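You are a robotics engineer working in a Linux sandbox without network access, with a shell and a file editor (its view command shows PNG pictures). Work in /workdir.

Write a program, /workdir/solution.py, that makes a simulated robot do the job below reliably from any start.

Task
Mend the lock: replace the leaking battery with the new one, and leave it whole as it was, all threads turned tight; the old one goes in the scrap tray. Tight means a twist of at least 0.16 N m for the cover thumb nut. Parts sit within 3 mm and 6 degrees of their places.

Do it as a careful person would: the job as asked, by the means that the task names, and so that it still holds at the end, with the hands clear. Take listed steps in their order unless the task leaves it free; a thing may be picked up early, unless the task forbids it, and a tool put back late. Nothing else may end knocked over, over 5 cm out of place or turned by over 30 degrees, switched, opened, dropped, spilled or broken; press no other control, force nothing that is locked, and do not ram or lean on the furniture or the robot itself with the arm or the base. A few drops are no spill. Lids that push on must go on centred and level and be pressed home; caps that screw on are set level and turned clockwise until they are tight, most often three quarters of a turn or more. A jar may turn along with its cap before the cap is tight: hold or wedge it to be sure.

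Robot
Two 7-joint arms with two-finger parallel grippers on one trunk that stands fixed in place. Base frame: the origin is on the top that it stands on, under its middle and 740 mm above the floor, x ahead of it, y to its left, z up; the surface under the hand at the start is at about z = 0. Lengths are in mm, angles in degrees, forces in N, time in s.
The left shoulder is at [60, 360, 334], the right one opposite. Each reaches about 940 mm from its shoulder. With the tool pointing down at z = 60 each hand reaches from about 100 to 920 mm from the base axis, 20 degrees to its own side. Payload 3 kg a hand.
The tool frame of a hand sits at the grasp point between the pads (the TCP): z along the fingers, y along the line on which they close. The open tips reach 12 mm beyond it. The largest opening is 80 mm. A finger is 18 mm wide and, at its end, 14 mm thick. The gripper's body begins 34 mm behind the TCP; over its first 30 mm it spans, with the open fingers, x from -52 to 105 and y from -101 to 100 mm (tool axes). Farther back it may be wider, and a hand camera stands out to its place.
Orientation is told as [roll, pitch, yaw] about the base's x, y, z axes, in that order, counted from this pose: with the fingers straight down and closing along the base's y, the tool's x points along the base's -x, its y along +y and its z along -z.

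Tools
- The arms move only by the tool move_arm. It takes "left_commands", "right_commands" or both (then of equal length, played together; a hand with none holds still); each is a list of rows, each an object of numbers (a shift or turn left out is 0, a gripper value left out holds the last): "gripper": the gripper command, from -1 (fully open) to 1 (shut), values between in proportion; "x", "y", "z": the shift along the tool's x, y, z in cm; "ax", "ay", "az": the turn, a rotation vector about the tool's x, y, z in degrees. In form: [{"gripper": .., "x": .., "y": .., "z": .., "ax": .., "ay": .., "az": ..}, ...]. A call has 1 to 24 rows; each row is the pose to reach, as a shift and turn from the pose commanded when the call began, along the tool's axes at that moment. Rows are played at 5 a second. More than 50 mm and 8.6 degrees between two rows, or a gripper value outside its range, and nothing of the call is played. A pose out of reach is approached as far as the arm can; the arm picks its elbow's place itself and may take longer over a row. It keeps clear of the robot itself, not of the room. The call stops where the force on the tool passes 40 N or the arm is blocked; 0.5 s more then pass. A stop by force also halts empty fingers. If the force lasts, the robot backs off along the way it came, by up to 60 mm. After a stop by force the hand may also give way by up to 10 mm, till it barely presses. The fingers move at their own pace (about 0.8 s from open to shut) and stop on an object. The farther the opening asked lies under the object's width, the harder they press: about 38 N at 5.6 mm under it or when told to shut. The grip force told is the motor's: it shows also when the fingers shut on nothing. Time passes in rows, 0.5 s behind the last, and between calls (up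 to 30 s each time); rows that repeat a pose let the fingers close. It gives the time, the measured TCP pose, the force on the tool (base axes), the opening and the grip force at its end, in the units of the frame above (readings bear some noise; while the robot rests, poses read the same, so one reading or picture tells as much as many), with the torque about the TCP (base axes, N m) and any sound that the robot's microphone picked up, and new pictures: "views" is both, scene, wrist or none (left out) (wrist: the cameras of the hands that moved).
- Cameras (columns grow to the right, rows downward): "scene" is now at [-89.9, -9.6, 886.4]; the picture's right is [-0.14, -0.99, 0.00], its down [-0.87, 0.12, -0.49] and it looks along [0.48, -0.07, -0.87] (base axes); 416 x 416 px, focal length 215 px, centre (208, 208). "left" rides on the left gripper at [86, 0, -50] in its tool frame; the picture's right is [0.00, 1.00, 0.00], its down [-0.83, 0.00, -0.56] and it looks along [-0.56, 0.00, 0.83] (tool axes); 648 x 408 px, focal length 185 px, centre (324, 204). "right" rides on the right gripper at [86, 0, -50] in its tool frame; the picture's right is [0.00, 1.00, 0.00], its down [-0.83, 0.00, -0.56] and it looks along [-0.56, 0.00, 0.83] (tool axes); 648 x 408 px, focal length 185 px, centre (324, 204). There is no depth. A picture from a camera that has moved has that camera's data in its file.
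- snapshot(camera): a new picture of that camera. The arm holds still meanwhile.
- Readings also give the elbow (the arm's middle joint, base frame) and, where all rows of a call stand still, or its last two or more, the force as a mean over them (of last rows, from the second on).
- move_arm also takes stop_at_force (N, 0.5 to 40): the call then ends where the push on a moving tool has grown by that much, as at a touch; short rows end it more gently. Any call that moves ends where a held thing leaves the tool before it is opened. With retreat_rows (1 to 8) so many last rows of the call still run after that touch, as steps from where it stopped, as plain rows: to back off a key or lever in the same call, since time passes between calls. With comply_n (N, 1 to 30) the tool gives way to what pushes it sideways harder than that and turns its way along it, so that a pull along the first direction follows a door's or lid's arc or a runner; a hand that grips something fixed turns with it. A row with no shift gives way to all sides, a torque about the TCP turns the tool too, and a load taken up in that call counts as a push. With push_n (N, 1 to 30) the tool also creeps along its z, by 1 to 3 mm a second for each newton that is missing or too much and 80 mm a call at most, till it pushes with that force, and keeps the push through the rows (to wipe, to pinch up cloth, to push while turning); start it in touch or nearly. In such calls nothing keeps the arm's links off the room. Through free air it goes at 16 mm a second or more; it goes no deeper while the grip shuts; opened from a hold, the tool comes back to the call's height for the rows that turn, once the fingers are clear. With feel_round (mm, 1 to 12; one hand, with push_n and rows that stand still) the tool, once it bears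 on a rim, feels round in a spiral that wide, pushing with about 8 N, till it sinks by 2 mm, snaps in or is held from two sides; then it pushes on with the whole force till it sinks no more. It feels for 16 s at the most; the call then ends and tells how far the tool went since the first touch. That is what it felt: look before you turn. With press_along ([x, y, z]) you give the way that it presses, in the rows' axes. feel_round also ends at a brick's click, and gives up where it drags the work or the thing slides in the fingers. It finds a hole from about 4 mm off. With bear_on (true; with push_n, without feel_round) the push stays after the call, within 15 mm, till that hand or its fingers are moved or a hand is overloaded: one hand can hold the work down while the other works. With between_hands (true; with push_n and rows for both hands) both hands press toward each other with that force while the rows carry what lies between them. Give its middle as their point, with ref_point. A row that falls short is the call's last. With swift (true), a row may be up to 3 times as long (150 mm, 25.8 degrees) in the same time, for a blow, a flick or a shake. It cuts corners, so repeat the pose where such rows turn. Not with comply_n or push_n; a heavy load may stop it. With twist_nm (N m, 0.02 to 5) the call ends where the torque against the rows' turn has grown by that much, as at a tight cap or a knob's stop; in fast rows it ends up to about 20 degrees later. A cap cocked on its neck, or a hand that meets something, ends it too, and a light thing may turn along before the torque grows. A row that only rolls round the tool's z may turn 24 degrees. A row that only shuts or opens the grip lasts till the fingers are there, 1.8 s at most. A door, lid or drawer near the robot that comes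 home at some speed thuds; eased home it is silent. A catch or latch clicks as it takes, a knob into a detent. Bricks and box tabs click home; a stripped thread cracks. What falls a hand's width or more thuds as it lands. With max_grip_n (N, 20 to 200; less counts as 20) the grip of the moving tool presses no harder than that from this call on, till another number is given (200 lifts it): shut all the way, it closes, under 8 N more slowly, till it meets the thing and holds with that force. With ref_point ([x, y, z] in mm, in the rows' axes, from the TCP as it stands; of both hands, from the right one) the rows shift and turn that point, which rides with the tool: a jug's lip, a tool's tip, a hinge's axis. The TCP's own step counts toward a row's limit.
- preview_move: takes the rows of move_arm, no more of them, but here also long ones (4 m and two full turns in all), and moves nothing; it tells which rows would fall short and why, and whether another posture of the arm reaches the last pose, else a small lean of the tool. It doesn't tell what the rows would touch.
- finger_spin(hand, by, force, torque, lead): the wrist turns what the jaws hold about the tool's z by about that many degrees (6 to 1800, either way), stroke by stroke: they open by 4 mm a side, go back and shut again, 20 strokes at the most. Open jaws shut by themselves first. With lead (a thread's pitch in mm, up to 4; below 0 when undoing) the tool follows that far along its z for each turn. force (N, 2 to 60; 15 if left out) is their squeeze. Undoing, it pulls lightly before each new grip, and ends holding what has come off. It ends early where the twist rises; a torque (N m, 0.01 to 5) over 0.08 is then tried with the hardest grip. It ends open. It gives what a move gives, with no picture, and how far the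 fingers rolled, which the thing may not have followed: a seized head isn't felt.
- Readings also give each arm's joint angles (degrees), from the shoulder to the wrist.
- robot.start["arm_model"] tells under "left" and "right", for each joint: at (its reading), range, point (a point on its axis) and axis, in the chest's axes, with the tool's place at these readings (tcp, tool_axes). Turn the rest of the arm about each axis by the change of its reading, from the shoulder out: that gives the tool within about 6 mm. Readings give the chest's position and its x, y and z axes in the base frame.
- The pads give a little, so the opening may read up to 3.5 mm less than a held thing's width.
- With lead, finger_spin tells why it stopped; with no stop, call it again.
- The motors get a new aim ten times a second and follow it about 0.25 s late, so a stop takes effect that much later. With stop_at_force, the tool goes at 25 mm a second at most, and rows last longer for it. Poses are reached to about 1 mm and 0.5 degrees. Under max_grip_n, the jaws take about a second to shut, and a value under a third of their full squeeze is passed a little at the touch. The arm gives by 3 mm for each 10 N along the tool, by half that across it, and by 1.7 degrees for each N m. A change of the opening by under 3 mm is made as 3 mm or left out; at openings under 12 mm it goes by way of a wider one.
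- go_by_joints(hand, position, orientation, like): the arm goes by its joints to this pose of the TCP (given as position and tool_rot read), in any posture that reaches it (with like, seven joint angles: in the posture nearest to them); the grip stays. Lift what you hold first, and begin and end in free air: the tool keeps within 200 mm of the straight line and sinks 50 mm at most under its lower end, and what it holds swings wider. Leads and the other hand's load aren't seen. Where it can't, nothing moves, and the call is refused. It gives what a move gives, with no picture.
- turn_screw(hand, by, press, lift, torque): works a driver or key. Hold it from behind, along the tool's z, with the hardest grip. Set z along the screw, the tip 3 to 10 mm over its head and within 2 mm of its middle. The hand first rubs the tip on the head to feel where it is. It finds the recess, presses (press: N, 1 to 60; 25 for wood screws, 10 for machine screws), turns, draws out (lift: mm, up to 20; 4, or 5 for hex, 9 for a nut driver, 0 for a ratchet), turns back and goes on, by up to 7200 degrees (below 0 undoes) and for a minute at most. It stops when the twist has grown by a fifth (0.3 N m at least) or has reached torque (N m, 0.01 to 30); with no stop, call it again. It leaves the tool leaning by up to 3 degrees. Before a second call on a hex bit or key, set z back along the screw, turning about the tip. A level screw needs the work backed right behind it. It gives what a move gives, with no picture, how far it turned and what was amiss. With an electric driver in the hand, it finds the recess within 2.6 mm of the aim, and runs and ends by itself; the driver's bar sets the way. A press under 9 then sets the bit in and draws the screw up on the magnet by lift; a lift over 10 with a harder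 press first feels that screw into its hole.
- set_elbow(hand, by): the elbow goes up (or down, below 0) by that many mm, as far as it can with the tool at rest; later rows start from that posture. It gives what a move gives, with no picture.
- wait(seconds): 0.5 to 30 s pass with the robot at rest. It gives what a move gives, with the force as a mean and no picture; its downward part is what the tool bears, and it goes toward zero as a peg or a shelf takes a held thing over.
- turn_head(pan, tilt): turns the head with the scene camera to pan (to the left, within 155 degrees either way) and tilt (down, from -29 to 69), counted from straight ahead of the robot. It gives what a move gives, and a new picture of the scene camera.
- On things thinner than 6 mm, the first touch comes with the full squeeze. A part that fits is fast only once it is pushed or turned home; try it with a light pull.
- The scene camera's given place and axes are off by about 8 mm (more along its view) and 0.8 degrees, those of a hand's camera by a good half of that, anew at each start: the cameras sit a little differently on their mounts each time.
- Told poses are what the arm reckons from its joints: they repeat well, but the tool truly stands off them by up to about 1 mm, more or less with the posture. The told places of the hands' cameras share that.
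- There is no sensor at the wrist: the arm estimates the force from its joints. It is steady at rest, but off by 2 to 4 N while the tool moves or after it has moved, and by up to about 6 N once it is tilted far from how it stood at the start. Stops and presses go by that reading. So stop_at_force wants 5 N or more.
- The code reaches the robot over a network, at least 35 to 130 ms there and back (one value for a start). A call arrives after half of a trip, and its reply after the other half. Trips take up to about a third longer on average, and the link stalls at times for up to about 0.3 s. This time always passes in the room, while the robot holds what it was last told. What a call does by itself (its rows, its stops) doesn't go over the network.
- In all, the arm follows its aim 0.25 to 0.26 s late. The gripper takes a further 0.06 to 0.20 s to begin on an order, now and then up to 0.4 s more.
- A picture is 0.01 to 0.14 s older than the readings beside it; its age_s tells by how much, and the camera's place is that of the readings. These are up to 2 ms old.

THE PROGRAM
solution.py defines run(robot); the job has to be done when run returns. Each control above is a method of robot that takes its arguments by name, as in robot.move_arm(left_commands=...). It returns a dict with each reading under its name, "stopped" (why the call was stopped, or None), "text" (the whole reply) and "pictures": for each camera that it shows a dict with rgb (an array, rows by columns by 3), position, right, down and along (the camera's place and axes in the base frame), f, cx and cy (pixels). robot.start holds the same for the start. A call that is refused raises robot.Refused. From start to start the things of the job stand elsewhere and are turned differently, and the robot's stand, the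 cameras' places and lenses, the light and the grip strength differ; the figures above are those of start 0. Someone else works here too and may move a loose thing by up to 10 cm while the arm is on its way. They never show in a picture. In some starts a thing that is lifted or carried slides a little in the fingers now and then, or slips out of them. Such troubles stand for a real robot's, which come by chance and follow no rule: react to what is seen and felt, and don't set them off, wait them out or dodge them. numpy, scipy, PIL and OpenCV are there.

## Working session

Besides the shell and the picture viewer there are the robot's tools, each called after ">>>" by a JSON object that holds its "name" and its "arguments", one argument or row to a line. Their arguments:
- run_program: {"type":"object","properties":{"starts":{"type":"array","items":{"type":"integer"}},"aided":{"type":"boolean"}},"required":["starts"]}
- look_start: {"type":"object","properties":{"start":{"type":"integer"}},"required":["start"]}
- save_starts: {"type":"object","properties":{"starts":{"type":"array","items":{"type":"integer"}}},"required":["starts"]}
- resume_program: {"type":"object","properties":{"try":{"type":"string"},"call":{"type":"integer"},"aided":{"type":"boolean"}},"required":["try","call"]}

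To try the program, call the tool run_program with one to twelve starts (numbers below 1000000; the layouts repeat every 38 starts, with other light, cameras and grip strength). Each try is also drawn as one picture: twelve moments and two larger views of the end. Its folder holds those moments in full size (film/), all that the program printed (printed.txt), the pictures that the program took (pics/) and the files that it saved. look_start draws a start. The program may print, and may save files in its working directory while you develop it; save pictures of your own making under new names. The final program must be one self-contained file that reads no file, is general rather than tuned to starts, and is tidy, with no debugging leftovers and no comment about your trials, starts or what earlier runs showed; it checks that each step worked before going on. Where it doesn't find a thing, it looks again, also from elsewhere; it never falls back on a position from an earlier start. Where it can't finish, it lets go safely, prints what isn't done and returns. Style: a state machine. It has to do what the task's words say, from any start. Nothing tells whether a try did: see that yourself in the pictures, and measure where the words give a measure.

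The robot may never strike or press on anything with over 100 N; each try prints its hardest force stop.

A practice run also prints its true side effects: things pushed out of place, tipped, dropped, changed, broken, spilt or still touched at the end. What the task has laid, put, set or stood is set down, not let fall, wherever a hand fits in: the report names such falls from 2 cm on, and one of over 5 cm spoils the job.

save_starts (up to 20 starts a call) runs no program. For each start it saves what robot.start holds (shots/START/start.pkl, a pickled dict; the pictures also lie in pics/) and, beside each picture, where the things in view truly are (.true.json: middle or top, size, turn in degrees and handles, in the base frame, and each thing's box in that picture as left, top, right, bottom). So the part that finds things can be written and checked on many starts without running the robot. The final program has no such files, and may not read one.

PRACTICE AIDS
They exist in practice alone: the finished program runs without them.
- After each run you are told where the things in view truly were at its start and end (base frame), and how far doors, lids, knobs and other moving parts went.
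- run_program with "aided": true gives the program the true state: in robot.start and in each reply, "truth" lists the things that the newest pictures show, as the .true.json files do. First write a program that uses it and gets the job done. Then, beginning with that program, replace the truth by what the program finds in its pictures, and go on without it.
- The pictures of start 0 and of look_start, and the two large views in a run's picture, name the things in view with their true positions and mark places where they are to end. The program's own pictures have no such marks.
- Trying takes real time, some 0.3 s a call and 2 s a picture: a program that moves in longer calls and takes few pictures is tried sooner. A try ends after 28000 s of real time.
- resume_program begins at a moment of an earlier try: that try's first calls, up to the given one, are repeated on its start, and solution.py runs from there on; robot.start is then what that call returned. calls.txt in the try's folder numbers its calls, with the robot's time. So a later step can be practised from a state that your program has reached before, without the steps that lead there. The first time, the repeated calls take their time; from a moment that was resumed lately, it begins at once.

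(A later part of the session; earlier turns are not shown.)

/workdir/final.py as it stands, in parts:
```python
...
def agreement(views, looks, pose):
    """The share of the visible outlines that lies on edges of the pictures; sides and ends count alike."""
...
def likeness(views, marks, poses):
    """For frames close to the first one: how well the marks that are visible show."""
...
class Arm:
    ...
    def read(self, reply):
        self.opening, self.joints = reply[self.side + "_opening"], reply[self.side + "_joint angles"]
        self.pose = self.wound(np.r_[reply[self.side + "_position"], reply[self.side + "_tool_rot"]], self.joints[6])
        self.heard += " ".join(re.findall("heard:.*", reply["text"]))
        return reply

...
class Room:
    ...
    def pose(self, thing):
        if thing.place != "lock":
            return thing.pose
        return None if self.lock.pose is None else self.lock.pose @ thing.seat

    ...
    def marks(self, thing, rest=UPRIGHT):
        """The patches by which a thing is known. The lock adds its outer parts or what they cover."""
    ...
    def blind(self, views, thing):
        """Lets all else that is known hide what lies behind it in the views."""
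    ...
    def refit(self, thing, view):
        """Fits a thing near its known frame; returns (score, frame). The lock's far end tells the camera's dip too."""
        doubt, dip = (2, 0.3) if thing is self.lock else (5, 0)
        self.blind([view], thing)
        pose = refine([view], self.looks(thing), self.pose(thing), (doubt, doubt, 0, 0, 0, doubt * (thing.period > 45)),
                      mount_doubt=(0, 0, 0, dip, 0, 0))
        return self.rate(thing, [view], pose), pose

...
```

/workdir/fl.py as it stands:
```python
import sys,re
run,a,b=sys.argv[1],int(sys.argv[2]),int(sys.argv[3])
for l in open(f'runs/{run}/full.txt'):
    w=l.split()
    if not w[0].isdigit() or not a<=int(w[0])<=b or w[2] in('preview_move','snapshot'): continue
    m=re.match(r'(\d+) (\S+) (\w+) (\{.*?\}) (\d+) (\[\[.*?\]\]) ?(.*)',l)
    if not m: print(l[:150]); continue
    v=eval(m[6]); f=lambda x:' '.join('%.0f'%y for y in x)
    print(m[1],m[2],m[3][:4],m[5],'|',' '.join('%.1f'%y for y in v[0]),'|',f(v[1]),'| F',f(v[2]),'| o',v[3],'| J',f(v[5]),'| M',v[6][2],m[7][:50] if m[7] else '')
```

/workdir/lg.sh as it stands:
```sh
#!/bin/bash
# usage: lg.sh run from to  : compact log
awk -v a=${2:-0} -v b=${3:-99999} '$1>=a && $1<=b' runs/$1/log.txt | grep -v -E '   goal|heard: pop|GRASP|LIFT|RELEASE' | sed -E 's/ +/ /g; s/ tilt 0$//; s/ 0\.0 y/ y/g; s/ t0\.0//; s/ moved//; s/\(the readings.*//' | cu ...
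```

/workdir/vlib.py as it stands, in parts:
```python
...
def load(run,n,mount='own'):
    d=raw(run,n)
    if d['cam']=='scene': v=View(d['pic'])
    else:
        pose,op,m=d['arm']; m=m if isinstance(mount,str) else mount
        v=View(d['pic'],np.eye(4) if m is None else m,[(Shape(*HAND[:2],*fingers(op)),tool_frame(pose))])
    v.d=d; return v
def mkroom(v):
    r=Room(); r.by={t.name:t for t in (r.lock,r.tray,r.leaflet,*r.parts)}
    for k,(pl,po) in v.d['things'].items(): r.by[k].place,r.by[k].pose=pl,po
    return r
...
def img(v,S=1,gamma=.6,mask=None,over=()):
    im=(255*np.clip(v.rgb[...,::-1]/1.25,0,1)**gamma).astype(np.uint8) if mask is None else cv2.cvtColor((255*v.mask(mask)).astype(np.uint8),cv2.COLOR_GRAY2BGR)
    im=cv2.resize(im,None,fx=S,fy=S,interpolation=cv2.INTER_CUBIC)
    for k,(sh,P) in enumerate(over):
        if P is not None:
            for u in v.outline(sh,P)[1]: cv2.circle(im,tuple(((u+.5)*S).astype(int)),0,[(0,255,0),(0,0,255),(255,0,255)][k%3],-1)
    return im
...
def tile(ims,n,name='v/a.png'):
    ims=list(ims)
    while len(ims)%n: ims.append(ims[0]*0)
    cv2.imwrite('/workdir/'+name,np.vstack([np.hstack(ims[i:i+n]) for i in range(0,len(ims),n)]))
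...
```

>>> {"name": "run_program", "arguments": {
  "starts": [50,51,52,53,54,55,57,58,60,62,64,67],
  "aided": true
}}

```text
start 50: the program ran to its end; ended at 961 s after 571 calls; force stops 0; side effects: none; picture: runs/032_start50/film.png
truly, at the start (base frame, mm): door lock middle [210.0, -120.0, 48.0], turned -118.0 degrees; new battery middle [229.0, -364.0, 17.0], turned 67.0 degrees; lock cover middle [210.0, -120.0, 55.0], turned -118.0 degrees; door lever middle [243.0, -167.0, 95.0], turned -118.0 degrees; lock scrap top [243.0, 160.0, 4.0], turned -120.0 degrees; leaflet middle [545.0, -34.0, 133.0], turned -101.0 degrees; parts board middle [273.0, -372.0, 4.0], turned -92.0 degrees; scrap tray middle [243.0, 160.0, 15.0], turned -120.0 degrees
truly, at the end (base frame, mm): door lock middle [209.0, -118.0, 48.0], turned -118.0 degrees; lock cover middle [208.0, -118.0, 55.0], turned -118.0 degrees; cover thumb nut middle [264.0, -16.0, 80.0], turned 171.0 degrees; cover thumb nut middle [155.0, -221.0, 80.0], turned 96.0 degrees; thumb turn middle [176.0, -180.0, 85.0], turned -118.0 degrees; door lever middle [242.0, -166.0, 95.0], turned -118.0 degrees; leaking battery middle [242.0, 160.0, 13.0], turned 60.0 degrees; lock scrap top [243.0, 160.0, 4.0], turned -120.0 degrees
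The lock is whole with its new battery, and the old one lies in the scrap tray.
t 961.3 calls 571 pics 73

start 51: the program ran to its end; ended at 951 s after 573 calls; force stops 0; side effects: none; picture: runs/032_start51/film.png
truly, at the start (base frame, mm): door lock middle [178.0, -126.0, 48.0], turned -92.0 degrees; new battery middle [303.0, -433.0, 17.0], turned -87.0 degrees; lock cover middle [178.0, -126.0, 55.0], turned -92.0 degrees; thumb turn middle [175.0, -196.0, 85.0], turned -92.0 degrees; door lever middle [228.0, -154.0, 95.0], turned -92.0 degrees; lock scrap top [278.0, 193.0, 4.0], turned -118.0 degrees; leaflet middle [609.0, -98.0, 133.0], turned -89.0 degrees; scrap tray middle [278.0, 193.0, 15.0], turned -118.0 degrees
truly, at the end (base frame, mm): door lock middle [178.0, -124.0, 48.0], turned -93.0 degrees; lock cover middle [178.0, -125.0, 55.0], turned -93.0 degrees; cover thumb nut middle [183.0, -8.0, 80.0], turned -165.0 degrees; cover thumb nut middle [173.0, -240.0, 80.0], turned 161.0 degrees; thumb turn middle [175.0, -194.0, 85.0], turned -93.0 degrees; door lever middle [228.0, -152.0, 95.0], turned -93.0 degrees; leaking battery middle [278.0, 192.0, 13.0], turned 61.0 degrees; lock scrap top [278.0, 193.0, 4.0], turned -118.0 degrees
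The lock is whole with its new battery, and the old one lies in the scrap tray.
t 950.6 calls 573 pics 77

start 52: the program ran to its end; ended at 806 s after 508 calls; force stops 0; side effects: none; picture: runs/032_start52/film.png
truly, at the start (base frame, mm): door lock middle [285.0, 8.0, 48.0], turned -107.0 degrees; new battery middle [296.0, -342.0, 14.0], turned -134.0 degrees; lock cover middle [285.0, 8.0, 55.0], turned -107.0 degrees; cover thumb nut middle [320.0, 119.0, 80.0], turned -107.0 degrees; cover thumb nut middle [251.0, -103.0, 80.0], turned -107.0 degrees; thumb turn middle [265.0, -59.0, 85.0], turned -107.0 degrees; door lever middle [327.0, -32.0, 95.0], turned -107.0 degrees; lock scrap top [255.0, 303.0, 4.0], turned -100.0 degrees; leaflet middle [547.0, -7.0, 133.0], turned -93.0 degrees; scrap tray middle [255.0, 303.0, 15.0], turned -100.0 degrees
truly, at the end (base frame, mm): door lock middle [284.0, 8.0, 48.0], turned -107.0 degrees; lock cover middle [284.0, 8.0, 55.0], turned -107.0 degrees; cover thumb nut middle [318.0, 119.0, 80.0], turned 169.0 degrees; cover thumb nut middle [250.0, -103.0, 80.0], turned -42.0 degrees; thumb turn middle [263.0, -59.0, 85.0], turned -107.0 degrees; door lever middle [326.0, -32.0, 95.0], turned -107.0 degrees; leaking battery middle [256.0, 303.0, 13.0], turned 95.0 degrees; lock scrap top [255.0, 303.0, 4.0], turned -100.0 degrees
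The lock is whole with its new battery, and the old one lies in the scrap tray.
t 806.0 calls 508 pics 73

start 53: the program ran to its end; ended at 1007 s after 644 calls; force stops 0; side effects: none; picture: runs/032_start53/film.png
truly, at the start (base frame, mm): door lock middle [211.0, -94.0, 48.0], turned -89.0 degrees; new battery middle [241.0, -368.0, 14.0], turned 86.0 degrees; lock cover middle [211.0, -94.0, 55.0], turned -89.0 degrees; door lever middle [263.0, -119.0, 95.0], turned -89.0 degrees; lock scrap top [322.0, 203.0, 4.0], turned -90.0 degrees; leaflet middle [570.0, 11.0, 133.0], turned -73.0 degrees
truly, at the end (base frame, mm): door lock middle [212.0, -93.0, 48.0], turned -89.0 degrees; lock cover middle [212.0, -92.0, 55.0], turned -89.0 degrees; cover thumb nut middle [210.0, 23.0, 80.0], turned 152.0 degrees; cover thumb nut middle [214.0, -209.0, 80.0], turned -122.0 degrees; thumb turn middle [213.0, -163.0, 85.0], turned -89.0 degrees; door lever middle [264.0, -118.0, 95.0], turned -88.0 degrees; leaking battery middle [323.0, 203.0, 13.0], turned 90.0 degrees; lock scrap top [322.0, 203.0, 4.0], turned -90.0 degrees
SEAT (thumb turn): the left arm can't reach a place for it
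RECOVER (thumb turn): it found no way there; nothing moved
RECOVER (thumb turn): it found no way there; nothing moved
RECOVER (thumb turn): it found no way there; nothing moved
RECOVER (thumb turn): it found no way there; nothing moved
RECOVER (thumb turn): it found no way there; nothing moved
The lock is whole with its new battery, and the old one lies in the scrap tray.
t 1007.5 calls 644 pics 92

start 54: the program ran to its end; ended at 931 s after 551 calls; force stops 0; side effects: none; picture: runs/032_start54/film.png
truly, at the start (base frame, mm): door lock middle [140.0, -92.0, 48.0], turned -99.0 degrees; new battery middle [242.0, -405.0, 17.0], turned 39.0 degrees; lock cover middle [140.0, -92.0, 55.0], turned -99.0 degrees; door lever middle [187.0, -126.0, 95.0], turned -99.0 degrees; lock scrap top [334.0, 83.0, 4.0], turned -103.0 degrees; leaflet middle [590.0, -210.0, 133.0], turned -97.0 degrees; parts board middle [276.0, -422.0, 4.0], turned -98.0 degrees; scrap tray middle [334.0, 83.0, 15.0], turned -103.0 degrees
truly, at the end (base frame, mm): door lock middle [139.0, -92.0, 48.0], turned -99.0 degrees; lock cover middle [138.0, -93.0, 55.0], turned -99.0 degrees; cover thumb nut middle [156.0, 23.0, 80.0], turned -109.0 degrees; cover thumb nut middle [121.0, -207.0, 80.0], turned 70.0 degrees; thumb turn middle [128.0, -161.0, 85.0], turned -98.0 degrees; door lever middle [186.0, -126.0, 95.0], turned -99.0 degrees; leaking battery middle [334.0, 83.0, 13.0], turned -102.0 degrees; lock scrap top [334.0, 83.0, 4.0], turned -103.0 degrees; leaflet middle [590.0, -210.0, 133.0], turned -97.0 degrees
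The lock is whole with its new battery, and the old one lies in the scrap tray.
t 930.5 calls 551 pics 73

start 55: the program ran to its end; ended at 818 s after 503 calls; force stops 1, the hardest at 40 N; side effects: none; picture: runs/032_start55/film.png
truly, at the start (base frame, mm): door lock middle [206.0, -102.0, 48.0], turned -57.0 degrees; new battery middle [315.0, -344.0, 16.0], turned -67.0 degrees; lock cover middle [206.0, -102.0, 55.0], turned -57.0 degrees; door lever middle [263.0, -96.0, 95.0], turned -57.0 degrees; lock scrap top [297.0, 187.0, 4.0], turned -96.0 degrees; leaflet middle [566.0, -46.0, 133.0], turned -93.0 degrees; parts board middle [263.0, -359.0, 4.0], turned -97.0 degrees; scrap tray middle [297.0, 187.0, 15.0], turned -96.0 degrees
truly, at the end (base frame, mm): door lock middle [207.0, -100.0, 48.0], turned -58.0 degrees; lock cover middle [208.0, -101.0, 55.0], turned -58.0 degrees; cover thumb nut middle [145.0, -2.0, 80.0], turned -80.0 degrees; cover thumb nut middle [269.0, -198.0, 80.0], turned -84.0 degrees; thumb turn middle [244.0, -160.0, 85.0], turned -57.0 degrees; door lever middle [264.0, -95.0, 95.0], turned -57.0 degrees; leaking battery middle [298.0, 187.0, 13.0], turned -96.0 degrees; lock scrap top [297.0, 187.0, 4.0], turned -96.0 degrees
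The lock is whole with its new battery, and the old one lies in the scrap tray.
t 818.4 calls 503 pics 73

start 57: the program ran to its end; ended at 911 s after 566 calls; force stops 0; side effects: none; picture: runs/032_start57/film.png
truly, at the start (base frame, mm): door lock middle [205.0, -121.0, 48.0], turned -100.0 degrees; new battery middle [277.0, -413.0, 17.0], turned 47.0 degrees; lock cover middle [205.0, -121.0, 55.0], turned -100.0 degrees; cover thumb nut middle [225.0, -7.0, 80.0], turned -100.0 degrees; cover thumb nut middle [185.0, -235.0, 80.0], turned -100.0 degrees; thumb turn middle [193.0, -190.0, 85.0], turned -100.0 degrees; door lever middle [252.0, -155.0, 95.0], turned -100.0 degrees; lock scrap top [305.0, 173.0, 4.0], turned -78.0 degrees; leaflet middle [542.0, -230.0, 133.0], turned -85.0 degrees; parts board middle [254.0, -401.0, 4.0], turned -103.0 degrees; scrap tray middle [305.0, 173.0, 15.0], turned -78.0 degrees
truly, at the end (base frame, mm): door lock middle [204.0, -120.0, 48.0], turned -100.0 degrees; lock cover middle [203.0, -121.0, 55.0], turned -100.0 degrees; cover thumb nut middle [224.0, -6.0, 80.0], turned 173.0 degrees; cover thumb nut middle [184.0, -235.0, 80.0], turned -30.0 degrees; thumb turn middle [192.0, -189.0, 85.0], turned -100.0 degrees; door lever middle [250.0, -155.0, 95.0], turned -100.0 degrees; leaking battery middle [306.0, 172.0, 13.0], turned -78.0 degrees; lock scrap top [305.0, 173.0, 4.0], turned -78.0 degrees; leaflet middle [542.0, -230.0, 133.0], turned -85.0 degrees
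The lock is whole with its new battery, and the old one lies in the scrap tray.
t 911.0 calls 566 pics 76

start 58: the program ran to its end; ended at 967 s after 632 calls; force stops 0; side effects: none; picture: runs/032_start58/film.png
truly, at the start (base frame, mm): door lock middle [388.0, -123.0, 48.0], turned -103.0 degrees; new battery middle [274.0, -380.0, 17.0], turned -74.0 degrees; lock cover middle [388.0, -123.0, 55.0], turned -103.0 degrees; cover thumb nut middle [414.0, -10.0, 80.0], turned -103.0 degrees; cover thumb nut middle [362.0, -236.0, 80.0], turned -103.0 degrees; thumb turn middle [372.0, -192.0, 85.0], turned -103.0 degrees; door lever middle [432.0, -160.0, 95.0], turned -103.0 degrees; lock scrap top [265.0, 146.0, 4.0], turned -71.0 degrees; leaflet middle [618.0, -84.0, 133.0], turned -91.0 degrees; parts board middle [270.0, -411.0, 4.0], turned -110.0 degrees
truly, at the end (base frame, mm): door lock middle [387.0, -123.0, 48.0], turned -103.0 degrees; lock cover middle [387.0, -124.0, 55.0], turned -103.0 degrees; cover thumb nut middle [413.0, -10.0, 80.0], turned -180.0 degrees; cover thumb nut middle [361.0, -236.0, 80.0], turned -177.0 degrees; thumb turn middle [371.0, -191.0, 85.0], turned -103.0 degrees; door lever middle [432.0, -160.0, 95.0], turned -103.0 degrees; leaking battery middle [266.0, 145.0, 13.0], turned 109.0 degrees; lock scrap top [265.0, 146.0, 4.0], turned -71.0 degrees
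LAY (new battery): it slipped out of the fingers
RELEASE (old battery): the old battery is not where it should be
The lock is whole with its new battery, and the old one lies in the scrap tray.
t 966.9 calls 632 pics 91

start 60: the program ran to its end; ended at 840 s after 540 calls; force stops 0; side effects: none; picture: runs/032_start60/film.png
truly, at the start (base frame, mm): door lock middle [258.0, -2.0, 48.0], turned -112.0 degrees; new battery middle [230.0, -317.0, 13.0], turned 71.0 degrees; lock cover middle [258.0, -2.0, 55.0], turned -112.0 degrees; cover thumb nut middle [214.0, -109.0, 80.0], turned -112.0 degrees; door lever middle [296.0, -45.0, 95.0], turned -112.0 degrees; lock scrap top [255.0, 293.0, 4.0], turned -68.0 degrees; leaflet middle [543.0, 41.0, 133.0], turned -88.0 degrees
truly, at the end (base frame, mm): door lock middle [257.0, 0.0, 48.0], turned -112.0 degrees; lock cover middle [257.0, -1.0, 55.0], turned -112.0 degrees; cover thumb nut middle [300.0, 107.0, 80.0], turned 175.0 degrees; cover thumb nut middle [214.0, -108.0, 80.0], turned 85.0 degrees; thumb turn middle [231.0, -65.0, 85.0], turned -112.0 degrees; door lever middle [295.0, -44.0, 95.0], turned -112.0 degrees; leaking battery middle [256.0, 292.0, 13.0], turned 111.0 degrees; lock scrap top [255.0, 294.0, 4.0], turned -68.0 degrees
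The lock is whole with its new battery, and the old one lies in the scrap tray.
t 840.0 calls 540 pics 71

start 62: the program ran to its end; ended at 724 s after 410 calls; force stops 0; side effects: none; picture: runs/032_start62/film.png
truly, at the start (base frame, mm): door lock middle [139.0, -57.0, 48.0], turned -99.0 degrees; new battery middle [251.0, -297.0, 17.0], turned -5.0 degrees; lock cover middle [139.0, -57.0, 55.0], turned -99.0 degrees; thumb turn middle [127.0, -126.0, 85.0], turned -99.0 degrees; door lever middle [185.0, -91.0, 95.0], turned -99.0 degrees; lock scrap top [345.0, 111.0, 4.0], turned 145.0 degrees; leaflet middle [592.0, -64.0, 133.0], turned -87.0 degrees; scrap tray middle [345.0, 111.0, 15.0], turned 145.0 degrees; parts board middle [251.0, -341.0, 4.0], turned -126.0 degrees
truly, at the end (base frame, mm): door lock middle [139.0, -57.0, 48.0], turned -99.0 degrees; new battery middle [575.0, 344.0, 9.0], turned -5.0 degrees; lock cover middle [139.0, -57.0, 55.0], turned -99.0 degrees; cover thumb nut middle [157.0, 58.0, 80.0], turned -99.0 degrees; cover thumb nut middle [120.0, -171.0, 80.0], turned -99.0 degrees; thumb turn middle [127.0, -126.0, 85.0], turned -99.0 degrees; door lever middle [185.0, -91.0, 95.0], turned -99.0 degrees; lock scrap top [345.0, 111.0, 4.0], turned 145.0 degrees
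REACH (lever): the lever is not where it should be
REACH (lever): the lever is not where it should be
REACH (lever): the lever is not where it should be
REACH (lever): the lever is not where it should be
REACH (lever): the lever is not where it should be
REACH (lever): the lever is not where it should be
REACH (lever): the lever is not where it should be
REACH (lever): the lever is not where it should be
REACH (lever): the lever is not where it should be
The job is not done. The old battery is not in the scrap tray, the new one is not in the lock. Not fitted or not fast: lever.
t 723.7 calls 410 pics 80

start 64: the program ran to its end; ended at 947 s after 558 calls; force stops 1, the hardest at 40 N; side effects: none; picture: runs/032_start64/film.png
truly, at the start (base frame, mm): door lock middle [179.0, -120.0, 48.0], turned -99.0 degrees; new battery middle [312.0, -425.0, 17.0], turned 160.0 degrees; lock cover middle [179.0, -120.0, 55.0], turned -99.0 degrees; door lever middle [226.0, -154.0, 95.0], turned -99.0 degrees; lock scrap top [347.0, 164.0, 4.0], turned -127.0 degrees; parts board middle [312.0, -383.0, 4.0], turned -100.0 degrees; leaflet middle [557.0, -222.0, 133.0], turned -77.0 degrees; scrap tray middle [347.0, 164.0, 15.0], turned -127.0 degrees
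truly, at the end (base frame, mm): door lock middle [178.0, -119.0, 48.0], turned -99.0 degrees; lock cover middle [177.0, -120.0, 55.0], turned -99.0 degrees; cover thumb nut middle [197.0, -5.0, 80.0], turned -128.0 degrees; cover thumb nut middle [159.0, -234.0, 80.0], turned 157.0 degrees; thumb turn middle [167.0, -188.0, 85.0], turned -99.0 degrees; door lever middle [225.0, -153.0, 95.0], turned -99.0 degrees; leaking battery middle [347.0, 163.0, 13.0], turned 53.0 degrees; lock scrap top [347.0, 164.0, 4.0], turned -127.0 degrees; leaflet middle [557.0, -222.0, 133.0], turned -77.0 degrees
The lock is whole with its new battery, and the old one lies in the scrap tray.
t 947.2 calls 558 pics 73

start 67: the program ran to its end; ended at 969 s after 585 calls; force stops 0; side effects: none; picture: runs/032_start67/film.png
truly, at the start (base frame, mm): door lock middle [294.0, -61.0, 48.0], turned -112.0 degrees; new battery middle [287.0, -290.0, 17.0], turned 87.0 degrees; lock cover middle [294.0, -61.0, 55.0], turned -112.0 degrees; door lever middle [332.0, -105.0, 95.0], turned -112.0 degrees; lock scrap top [264.0, 210.0, 4.0], turned -78.0 degrees; leaflet middle [577.0, -186.0, 133.0], turned -91.0 degrees; scrap tray middle [264.0, 210.0, 15.0], turned -78.0 degrees
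truly, at the end (base frame, mm): door lock middle [293.0, -60.0, 48.0], turned -112.0 degrees; lock cover middle [292.0, -61.0, 55.0], turned -112.0 degrees; cover thumb nut middle [336.0, 47.0, 80.0], turned 171.0 degrees; cover thumb nut middle [250.0, -168.0, 80.0], turned 174.0 degrees; thumb turn middle [267.0, -125.0, 85.0], turned -112.0 degrees; door lever middle [331.0, -104.0, 95.0], turned -112.0 degrees; leaking battery middle [266.0, 207.0, 13.0], turned 102.0 degrees; lock scrap top [264.0, 210.0, 4.0], turned -78.0 degrees; leaflet middle [577.0, -186.0, 133.0], turned -91.0 degrees
GRASP (thumb turn): the fingers did not get it
The lock is whole with its new battery, and the old one lies in the scrap tray.
t 969.1 calls 585 pics 91
```

```bash
cd /workdir; W=160 ./lg.sh 032_start62 0 330 | head -48 | tail -36; cat > q10.py <<'E'
from vlib import *
run='032_start62'; log=open(f'runs/{run}/log.txt').read()
ns=[int(n) for n in re.findall(r'refit p(\d+) lever',log)][:2]; ims=[]
for n in ns:
    v=load(run,n); r=mkroom(v); lv=r.by['lever']; r.blind([v],lv); P=r.pose(lv)
    print(n,agreement([v],lv.looks,P),likeness([v],r.marks(lv),P[None]),r.refit(lv,v)[0])
    ims+=[img(v,1,over=[(lv.shape,P)]),img(v,1,mask='black')]
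tile(ims,2)
E
python3 q10.py
```

```text
 60.2 #49 settle scrap tray table t0 ERR -1.0 0.4 y0.9
 73.8 #54 FIND lock r
 87.0 #68 calib p16 3 (137.8 -57.4 y-99.2) ERR 0.6 -1.1 y-0.2 tilt 0 mount [ -1.3 -1.7 -11.1] 2.6s
 87.0 #68 settle lock table t0 ERR 0.6 -1.1 y-0.2
 87.0 #68 FIND new battery r
 102.1 #82 recog p19 3 new battery (250.4 -298.0 7.6 y175.1 t1.1) 0.86 5.7s
 102.1 #82 settle new battery loose t1 ERR -0.5 -1.1 -0.4 y0.1
 115.0 #86 REACH new battery l
 115.0 #87 grip c69 [270, -300, 24, 1, 0, -5] rest t0
 122.0 #92 refit p20 new battery 0.94 (1.6 0.7 -0.0 y0.5) ERR 1.1 -0.3 -0.4 y0.6
 127.2 #96 held p21 0.81 d 0.0 -0.5 a0.3 op 29.4 ERR 1.9 0.2 -0.2 y0.6
 128.5 #97 LAY new battery l
 140.6 #104 held p22 0.86 d 0.0 -0.3 a-0.5 op 29.4 ERR 1.2 0.3 0.3 y0.6 tilt 1
 145.3 #106 touch z16.2
 147.8 #109 refit p23 new battery 0.97 (0.5 0.2 y0.1) ERR 1.5 0.1 y0.8
 147.8 #109 REACH lever l
 158.1 #116 refit p24 lock 0.91 (0.1 1.5 y0.4) ERR 0.7 0.5 y0.3
 158.1 #116 refit p24 lever 0.39 (0.0 0.1 y-0.2) ERR 0.4 1.6 y0.1
 158.1 #116 TROUBLE the lever is not where it should be
 158.1 #116 RECOVER lever l
 168.5 #122 FIND lock l
 180.8 #134 recog p27 3 lock (138.8 -58.5 y-98.7) 0.83 4.8s
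 180.8 #134 settle lock table t0 ERR 1.5 0.0 y0.3
 180.8 #134 FIND lever l
 197.1 #147 recog p30 3 lever (134.6 -84.0 73.4 y-98.7 t0.5) 0.58 24.6s
 197.1 #147 settle lever lock t0 ERR 1.0 0.8 -0.6 y0.3
 197.1 #147 REACH lever l
 228.7 #152 refit p31 lock 0.90 (-0.7 0.6 y-0.0) ERR 0.7 0.6 y0.3
 228.7 #152 refit p31 lever 0.33 (0.1 -0.1 y-0.1) ERR 0.5 1.6 y0.2
 228.7 #152 TROUBLE the lever is not where it should be
 228.7 #152 RECOVER lever l
 232.8 #155 FIND lock l
 243.2 #167 recog p34 3 lock (138.7 -58.5 y-98.7) 0.84 4.9s
 243.2 #167 settle lock table t0 ERR 1.5 -0.1 y0.3
 243.2 #167 FIND lever l
 257.6 #178 recog p37 3 lever (134.8 -83.9 73.7 y-98.6 t0.2) 0.61 20.2s
24 0.5756427580305727 [0.03596264] 0.3858235067271729
31 0.6465729301621114 [0.03784279] 0.3391145498335309
```

View /workdir/v/a.png

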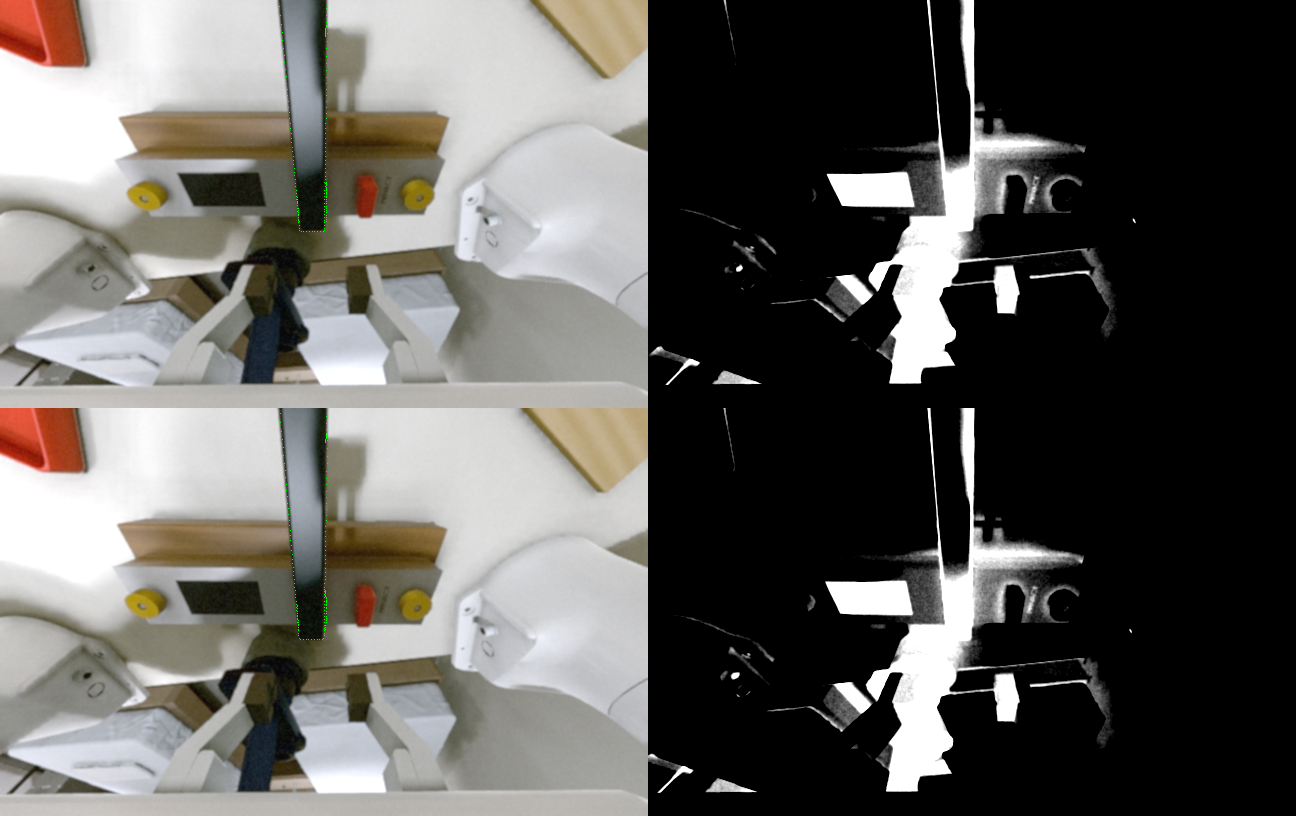

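```bash
cd /workdir; W=160 ./lg.sh 032_start53 770 1010 | head -60; n=$(grep -m1 "can't reach a place" runs/032_start53/log.txt | sed -E 's/.*#([0-9]+) .*/\1/'); awk -v n=$n '$1>=n-9 && $1<=n+12' runs/032_start53/full.txt | cut -c1-420
```

```text
 774.8 #492 refit p76 lock 0.81 (-0.6 0.6 y-0.5) ERR -0.1 1.0 y-0.4
 774.8 #492 held p76 0.92 d -0.0 0.3 a0.0 op 23.8 ERR 0.1 -0.2 -0.1 y-5.8
 777.9 #494 touch z92.8
 777.9 #494 FASTEN far nut l
 778.6 #497 range 225
 853.6 #535 refit p77 lock 0.87 (0.2 -1.2 y0.9) ERR 0.1 -0.2 y0.5
 853.6 #535 refit p77 far nut 0.94 (0.2 -0.3 y0.0) ERR 0.0 0.6 -0.0 y-12.5
 853.6 #535 REACH thumb turn l
 862.4 #540 refit p78 thumb turn 1.00 (-0.0 -0.8 y1.1) ERR 0.2 -0.5 y0.2
 867.2 #544 held p79 0.52 d -0.0 -0.2 a0.0 op 12.6 ERR -0.1 0.1 0.1 y-0.6
 868.4 #545 SEAT thumb turn l
 868.4 #546 TROUBLE the left arm can't reach a place for it
 868.4 #546 RECOVER thumb turn l
 873.6 #550 TROUBLE it found no way there; nothing
 873.6 #550 RECOVER thumb turn l
 877.4 #554 TROUBLE it found no way there; nothing
 877.4 #554 RECOVER thumb turn l
 881.2 #558 TROUBLE it found no way there; nothing
 881.2 #558 RECOVER thumb turn l
 885.0 #562 TROUBLE it found no way there; nothing
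 885.0 #562 RECOVER thumb turn l
 888.8 #566 TROUBLE it found no way there; nothing
 888.8 #566 RECOVER thumb turn l
 896.3 #570 LAY thumb turn l
 901.4 #574 held p80 0.90 d 0.0 -0.3 a0.0 op 12.6 ERR -0.4 -0.5 0.2 y-0.3
 905.8 #576 touch z15.4
 908.3 #579 refit p81 thumb turn 0.99 (0.1 -0.1 y-0.8) ERR 0.1 0.1 y-0.6
 908.3 #579 FIND lock l
 925.0 #594 recog p84 3 lock (212.1 -93.0 y-88.6) 0.91 3.5s
 925.0 #594 settle lock table t0 ERR 0.0 0.1 y0.4
 925.0 #594 REACH thumb turn l
 938.7 #599 refit p85 thumb turn 1.00 (-0.1 0.4 y0.4) ERR 0.0 0.4 y-0.3
 943.8 #603 held p86 0.86 d 0.0 0.3 a-0.0 op 12.6 ERR -0.1 0.9 0.1 y-0.1
 945.0 #604 SEAT thumb turn l
 957.1 #610 refit p87 lock 0.72 (0.1 -0.0 y0.1) ERR 0.1 0.1 y0.5
 957.1 #610 held p87 0.98 d -0.0 1.4 a-0.0 op 12.6 ERR 0.5 -0.1 0.4 y-0.4
 961.1 #613 touch z99.0
 965.8 #614 FEEL [212.8, -163.2, 89.2]
 965.8 #614 FASTEN thumb turn l
 968.2 #615 ! move_arm heard: snap
 970.9 #618 refit p88 lock 0.86 (0.0 0.2 y-0.1) ERR 0.1 0.3 y0.4
 970.9 #618 refit p88 thumb turn 0.99 (0.4 0.5 y0.7) ERR 0.5 1.5 y1.0
 970.9 #618 REACH lever l
 974.0 #622 refit p89 lever 0.92 (0.3 0.1 y-0.1) ERR 0.9 -0.8 y0.6
 979.2 #626 held p90 0.88 d -0.0 0.5 a0.3 op 22.7 ERR -0.2 -1.1 -0.2 y-0.6
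 980.7 #627 SEAT lever l
 984.6 #631 refit p91 lock 0.81 (0.1 0.2 y-0.0) ERR 0.2 0.5 y0.4
 984.6 #631 held p91 0.88 d 0.0 0.7 a0.8 op 22.7 ERR 0.3 -0.3 -0.5 y-0.5
 988.6 #634 touch z122.1
 992.6 #635 FEEL [212.0, -118.7, 101.4]
 992.6 #635 FASTEN lever l
 994.9 #636 ! move_arm heard: snap
 997.4 #639 refit p92 lock 0.92 (-0.1 -0.5 y0.1) ERR 0.1 0.1 y0.5
 997.4 #639 refit p92 lever 0.86 (0.2 -0.3 y0.4) ERR -0.5 0.1 y-0.1
537 853.6 preview_move {} 21 [None, None, None, None, None, None, None] every row is in reach
538 858.4 move_arm {} 16 [[407.1, 154.6, 191.8], [-0.1, -0.2, -49.8], [-1.2, -1.0, -0.9], 30.1, 0.0, [88.7, -20.8, -61.6, 153.3, -28.5, 40.4, 1.3], [0.12, -0.08, -0.04]] 
539 862.4 move_arm {} 16 [[590.8, 450.3, 85.8], [0.3, 0.1, 20.1], [-1.3, -1.4, 1.9], 30.1, 0.0, [121.9, -33.7, -133.7, 126.6, -42.5, 36.8, 39.4], [0.32, -0.05, -0.02]] 
540 862.4 snapshot {'camera': 'left'} 0 [None, None, None, None, None, None, None] taken
541 863.6 move_arm {} 3 [[592.0, 450.9, 51.1], [0.0, -0.1, 21.4], [0.7, -1.5, 1.6], 30.1, 0.1, [126.2, -37.5, -139.1, 125.2, -46.3, 33.5, 43.1], [0.17, -0.03, 0.16]] 
542 866.2 move_arm {'stop_at_force': 8.0} 10 [[591.9, 450.9, 15.6], [0.0, -0.1, 21.4], [0.5, -2.1, 2.1], 30.1, 0.2, [129.2, -42.2, -143.2, 123.0, -50.9, 31.2, 46.1], [0.29, 0.04, 0.14]] 
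543 867.2 move_arm {'max_grip_n': 200} 1 [[591.9, 450.9, 15.7], [0.0, -0.1, 21.4], [0.7, -2.0, 2.3], 12.6, 33.3, [129.2, -42.2, -143.2, 123.0, -50.9, 31.2, 46.1], [0.29, 0.05, 0.14]] 
544 867.2 snapshot {'camera': 'left'} 0 [None, None, None, None, None, None, None] taken
545 868.4 move_arm {} 2 [[592.0, 450.5, 25.5], [0.0, -0.1, 21.4], [-0.6, 0.4, -1.1], 12.6, 33.1, [128.2, -41.0, -141.9, 123.7, -50.0, 31.9, 45.5], [0.03, -0.06, 0.03]] 
546 868.4 preview_move {} 8 [None, None, None, None, None, None, None] left hand would fall short: row 6, 7, 8 (row 6: joint 1 at its end (1 is at the shoulder); short by 98.0 mm and 25.0 degrees; another posture of the arm reaches the last pose)
547 869.4 wait {'seconds': 0.5} 0 [[592.0, 450.6, 25.3], [0.0, -0.1, 21.4], [-0.6, 0.4, -1.1], 12.6, 32.8, [128.2, -41.0, -141.9, 123.7, -50.0, 31.9, 45.5], [0.03, -0.06, 0.03]] 
548 870.8 move_arm {} 4 [[591.8, 451.0, 85.6], [0.0, -0.1, 21.5], [0.3, -1.5, -1.1], 12.6, 32.9, [122.3, -33.5, -134.3, 126.6, -42.0, 36.2, 40.3], [0.19, -0.03, -0.01]] 
549 873.6 move_arm {} 11 [[592.5, 450.6, 330.6], [0.0, -0.1, 21.4], [0.1, -1.7, -0.9], 12.6, 32.5, [92.6, 5.3, -103.7, 120.2, 5.8, 61.1, 7.5], [0.2, -0.11, -0.11]] 
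551 874.6 wait {'seconds': 0.5} 0 [[592.5, 450.8, 330.7], [0.0, -0.1, 21.4], [0.1, -1.7, -0.8], 12.6, 33.1, [92.6, 5.3, -103.7, 120.2, 5.8, 61.1, 7.5], [0.19, -0.11, -0.11]] 
552 876.0 move_arm {} 4 [[591.9, 450.5, 390.9], [0.0, -0.1, 21.5], [-0.2, -1.9, -1.5], 12.6, 32.5, [94.7, 12.2, -109.0, 113.7, 12.2, 70.7, 2.6], [0.25, 0.0, -0.1]] 
553 877.4 move_arm {} 4 [[591.6, 450.2, 330.7], [0.0, -0.1, 21.4], [-1.7, -0.3, 0.8], 12.6, 32.8, [91.3, 6.4, -102.7, 120.3, 7.1, 61.2, 6.6], [0.13, -0.16, 0.02]] 
555 878.5 wait {'seconds': 0.5} 0 [[591.6, 450.1, 331.0], [0.0, -0.1, 21.4], [-1.6, -0.4, 0.8], 12.6, 32.7, [91.4, 6.5, -102.7, 120.3, 7.2, 61.3, 6.6], [0.14, -0.16, 0.02]] 
556 879.8 move_arm {} 4 [[591.8, 450.7, 390.6], [0.0, -0.1, 21.5], [-0.1, -2.4, 0.5], 12.6, 33.2, [95.2, 11.7, -109.3, 113.7, 11.7, 70.5, 3.0], [0.49, -0.05, -0.09]] 
557 881.2 move_arm {} 4 [[591.5, 450.1, 331.1], [0.0, -0.1, 21.4], [-0.9, -1.8, 1.6], 12.6, 32.8, [92.0, 6.2, -103.2, 120.3, 6.8, 61.2, 6.8], [0.3, -0.17, 0.15]] 
```

```bash
cd /workdir; python3 fl.py 032_start53 530 540;  python3 fl.py 032_start53 560 572; grep -n -E '^ *(550|569|570)\b' runs/032_start53/calls.txt | cut -c1-300; echo; for d in runs/03[012]_*; do python3 - $d <<'E'
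import sys,re
d=sys.argv[1]; mx=0; out=[]
for l in open(d+'/full.txt'):
    m=re.match(r'(\d+) (\S+) (\w+) (\{.*?\}) (\d+) (\[\[.*?\]\]) ?(.*)',l)
    if m and m[3]=='move_arm':
        j=eval(m[6])[5]
        if abs(j[2])>abs(mx): mx=j[2]; w=(m[1],[round(x) for x in j])
if abs(mx)>75: print(d,w)
E
done
```

```text
530 849.5 move 1 | 213.9 -208.9 87.9 | 0 0 -96 | F -1 0 -0 | o 22.6 | J 110 35 -35 117 32 38 -42 | M 0.31 
531 850.3 move 1 | 213.8 -209.0 87.8 | 0 0 -111 | F 0 -3 2 | o 23.8 | J 107 34 -32 117 29 37 -55 | M 0.16 
532 851.1 move 1 | 213.6 -209.1 87.8 | 0 0 -127 | F -0 -4 1 | o 24.2 | J 105 33 -30 117 27 36 -70 | M 0.03 
533 852.0 move 1 | 214.6 -209.3 87.6 | 0 0 -127 | F -1 -2 0 | o 38.1 | J 105 33 -30 117 27 36 -70 | M -0.03 
534 853.6 move 5 | 214.7 -208.8 158.5 | 0 0 -127 | F -1 1 -0 | o 38.1 | J 108 24 -34 118 19 43 -65 | M -0.03 
538 858.4 move 16 | 407.1 154.6 191.8 | -0 -0 -50 | F -1 -1 -1 | o 30.1 | J 89 -21 -62 153 -28 40 1 | M -0.04 
539 862.4 move 16 | 590.8 450.3 85.8 | 0 0 20 | F -1 -1 2 | o 30.1 | J 122 -34 -134 127 -42 37 39 | M -0.02 
560 883.6 move 4 | 591.9 450.1 390.7 | 0 -0 21 | F -2 -1 1 | o 12.6 | J 94 13 -109 114 13 71 2 | M -0.05 
561 885.0 move 4 | 591.6 450.7 330.8 | 0 -0 21 | F 0 -2 2 | o 12.6 | J 90 7 -102 120 8 61 6 | M 0.03 
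563 886.1 wait 0 | 591.6 450.6 331.1 | 0 -0 21 | F 0 -2 2 | o 12.6 | J 90 7 -102 120 8 61 6 | M 0.04 
564 887.4 move 4 | 591.7 450.5 390.5 | 0 -0 22 | F 0 -3 0 | o 12.6 | J 95 12 -109 114 12 71 3 | M -0.16 
565 888.8 move 4 | 591.7 449.9 330.8 | 0 -0 21 | F 0 -2 2 | o 12.6 | J 91 6 -103 120 7 61 7 | M 0.08 
567 889.9 wait 0 | 591.7 450.0 331.0 | 0 -0 21 | F 0 -2 2 | o 12.6 | J 91 6 -103 120 7 61 7 | M 0.08 
568 891.2 move 4 | 592.1 449.8 390.8 | 0 -0 21 | F 2 -3 0 | o 12.6 | J 94 13 -108 114 13 71 2 | M -0.15 
569 892.6 move 4 | 591.7 450.4 331.1 | 0 -0 22 | F 0 -0 3 | o 12.6 | J 90 7 -102 120 8 61 6 | M 0.21 
570 896.3 go_b 0 | 479.7 300.4 330.0 | 0 0 -0 | F 3 0 -0 | o 12.6 | J 6 -21 2 141 1 60 7 | M -0.03 
550:550 874.6 s wait
569:569 901.4 s snapshot
570:570 902.4 s move_arm

runs/030_start11 ('590', [-39, 37, 116, 133, -35, 70, -125])
runs/030_start18 ('297', [-44, 10, 101, 121, -11, 62, -137])
runs/030_start21 ('234', [-32, 32, 122, 135, -29, 66, -105])
runs/030_start23 ('141', [-25, 32, 118, 133, -31, 67, -118])
runs/030_start25 ('518', [-16, 11, 97, 120, -12, 62, -117])
runs/030_start27 ('358', [-53, 45, 129, 144, -36, 72, -104])
runs/030_start28 ('505', [-39, 18, 113, 126, -19, 62, -100])
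runs/030_start33 ('390', [-16, -32, 94, 152, 55, 41, 16])
runs/030_start35 ('256', [-36, -4, 76, 168, 15, 14, -81])
runs/030_start5 ('295', [-33, 41, 110, 129, -40, 72, -114])
runs/030_start8 ('115', [-68, 18, 111, 125, -19, 63, -130])
runs/031_start18 ('345', [-40, 24, 116, 129, -24, 64, -127])
runs/031_start21 ('421', [-63, 32, 125, 136, -28, 66, -104])
runs/031_start38 ('93', [-65, 44, 134, 147, -32, 70, -105])
runs/031_start45 ('93', [-57, -24, 137, 134, 32, 32, -135])
runs/031_start50 ('654', [-34, 48, 116, 135, -44, 76, -111])
runs/032_start50 ('539', [-5, 10, 85, 118, -11, 62, -123])
runs/032_start51 ('96', [-97, 44, 133, 151, -25, 53, -32])
runs/032_start53 ('542', [129, -42, -143, 123, -51, 31, 46])
runs/032_start54 ('94', [-106, 33, 108, 126, -34, 69, -102])
runs/032_start57 ('538', [3, 12, 77, 115, -12, 63, -104])
runs/032_start58 ('141', [-13, 25, 91, 116, -28, 67, -126])
runs/032_start67 ('243', [-36, 30, 125, 136, -27, 65, -107])
```

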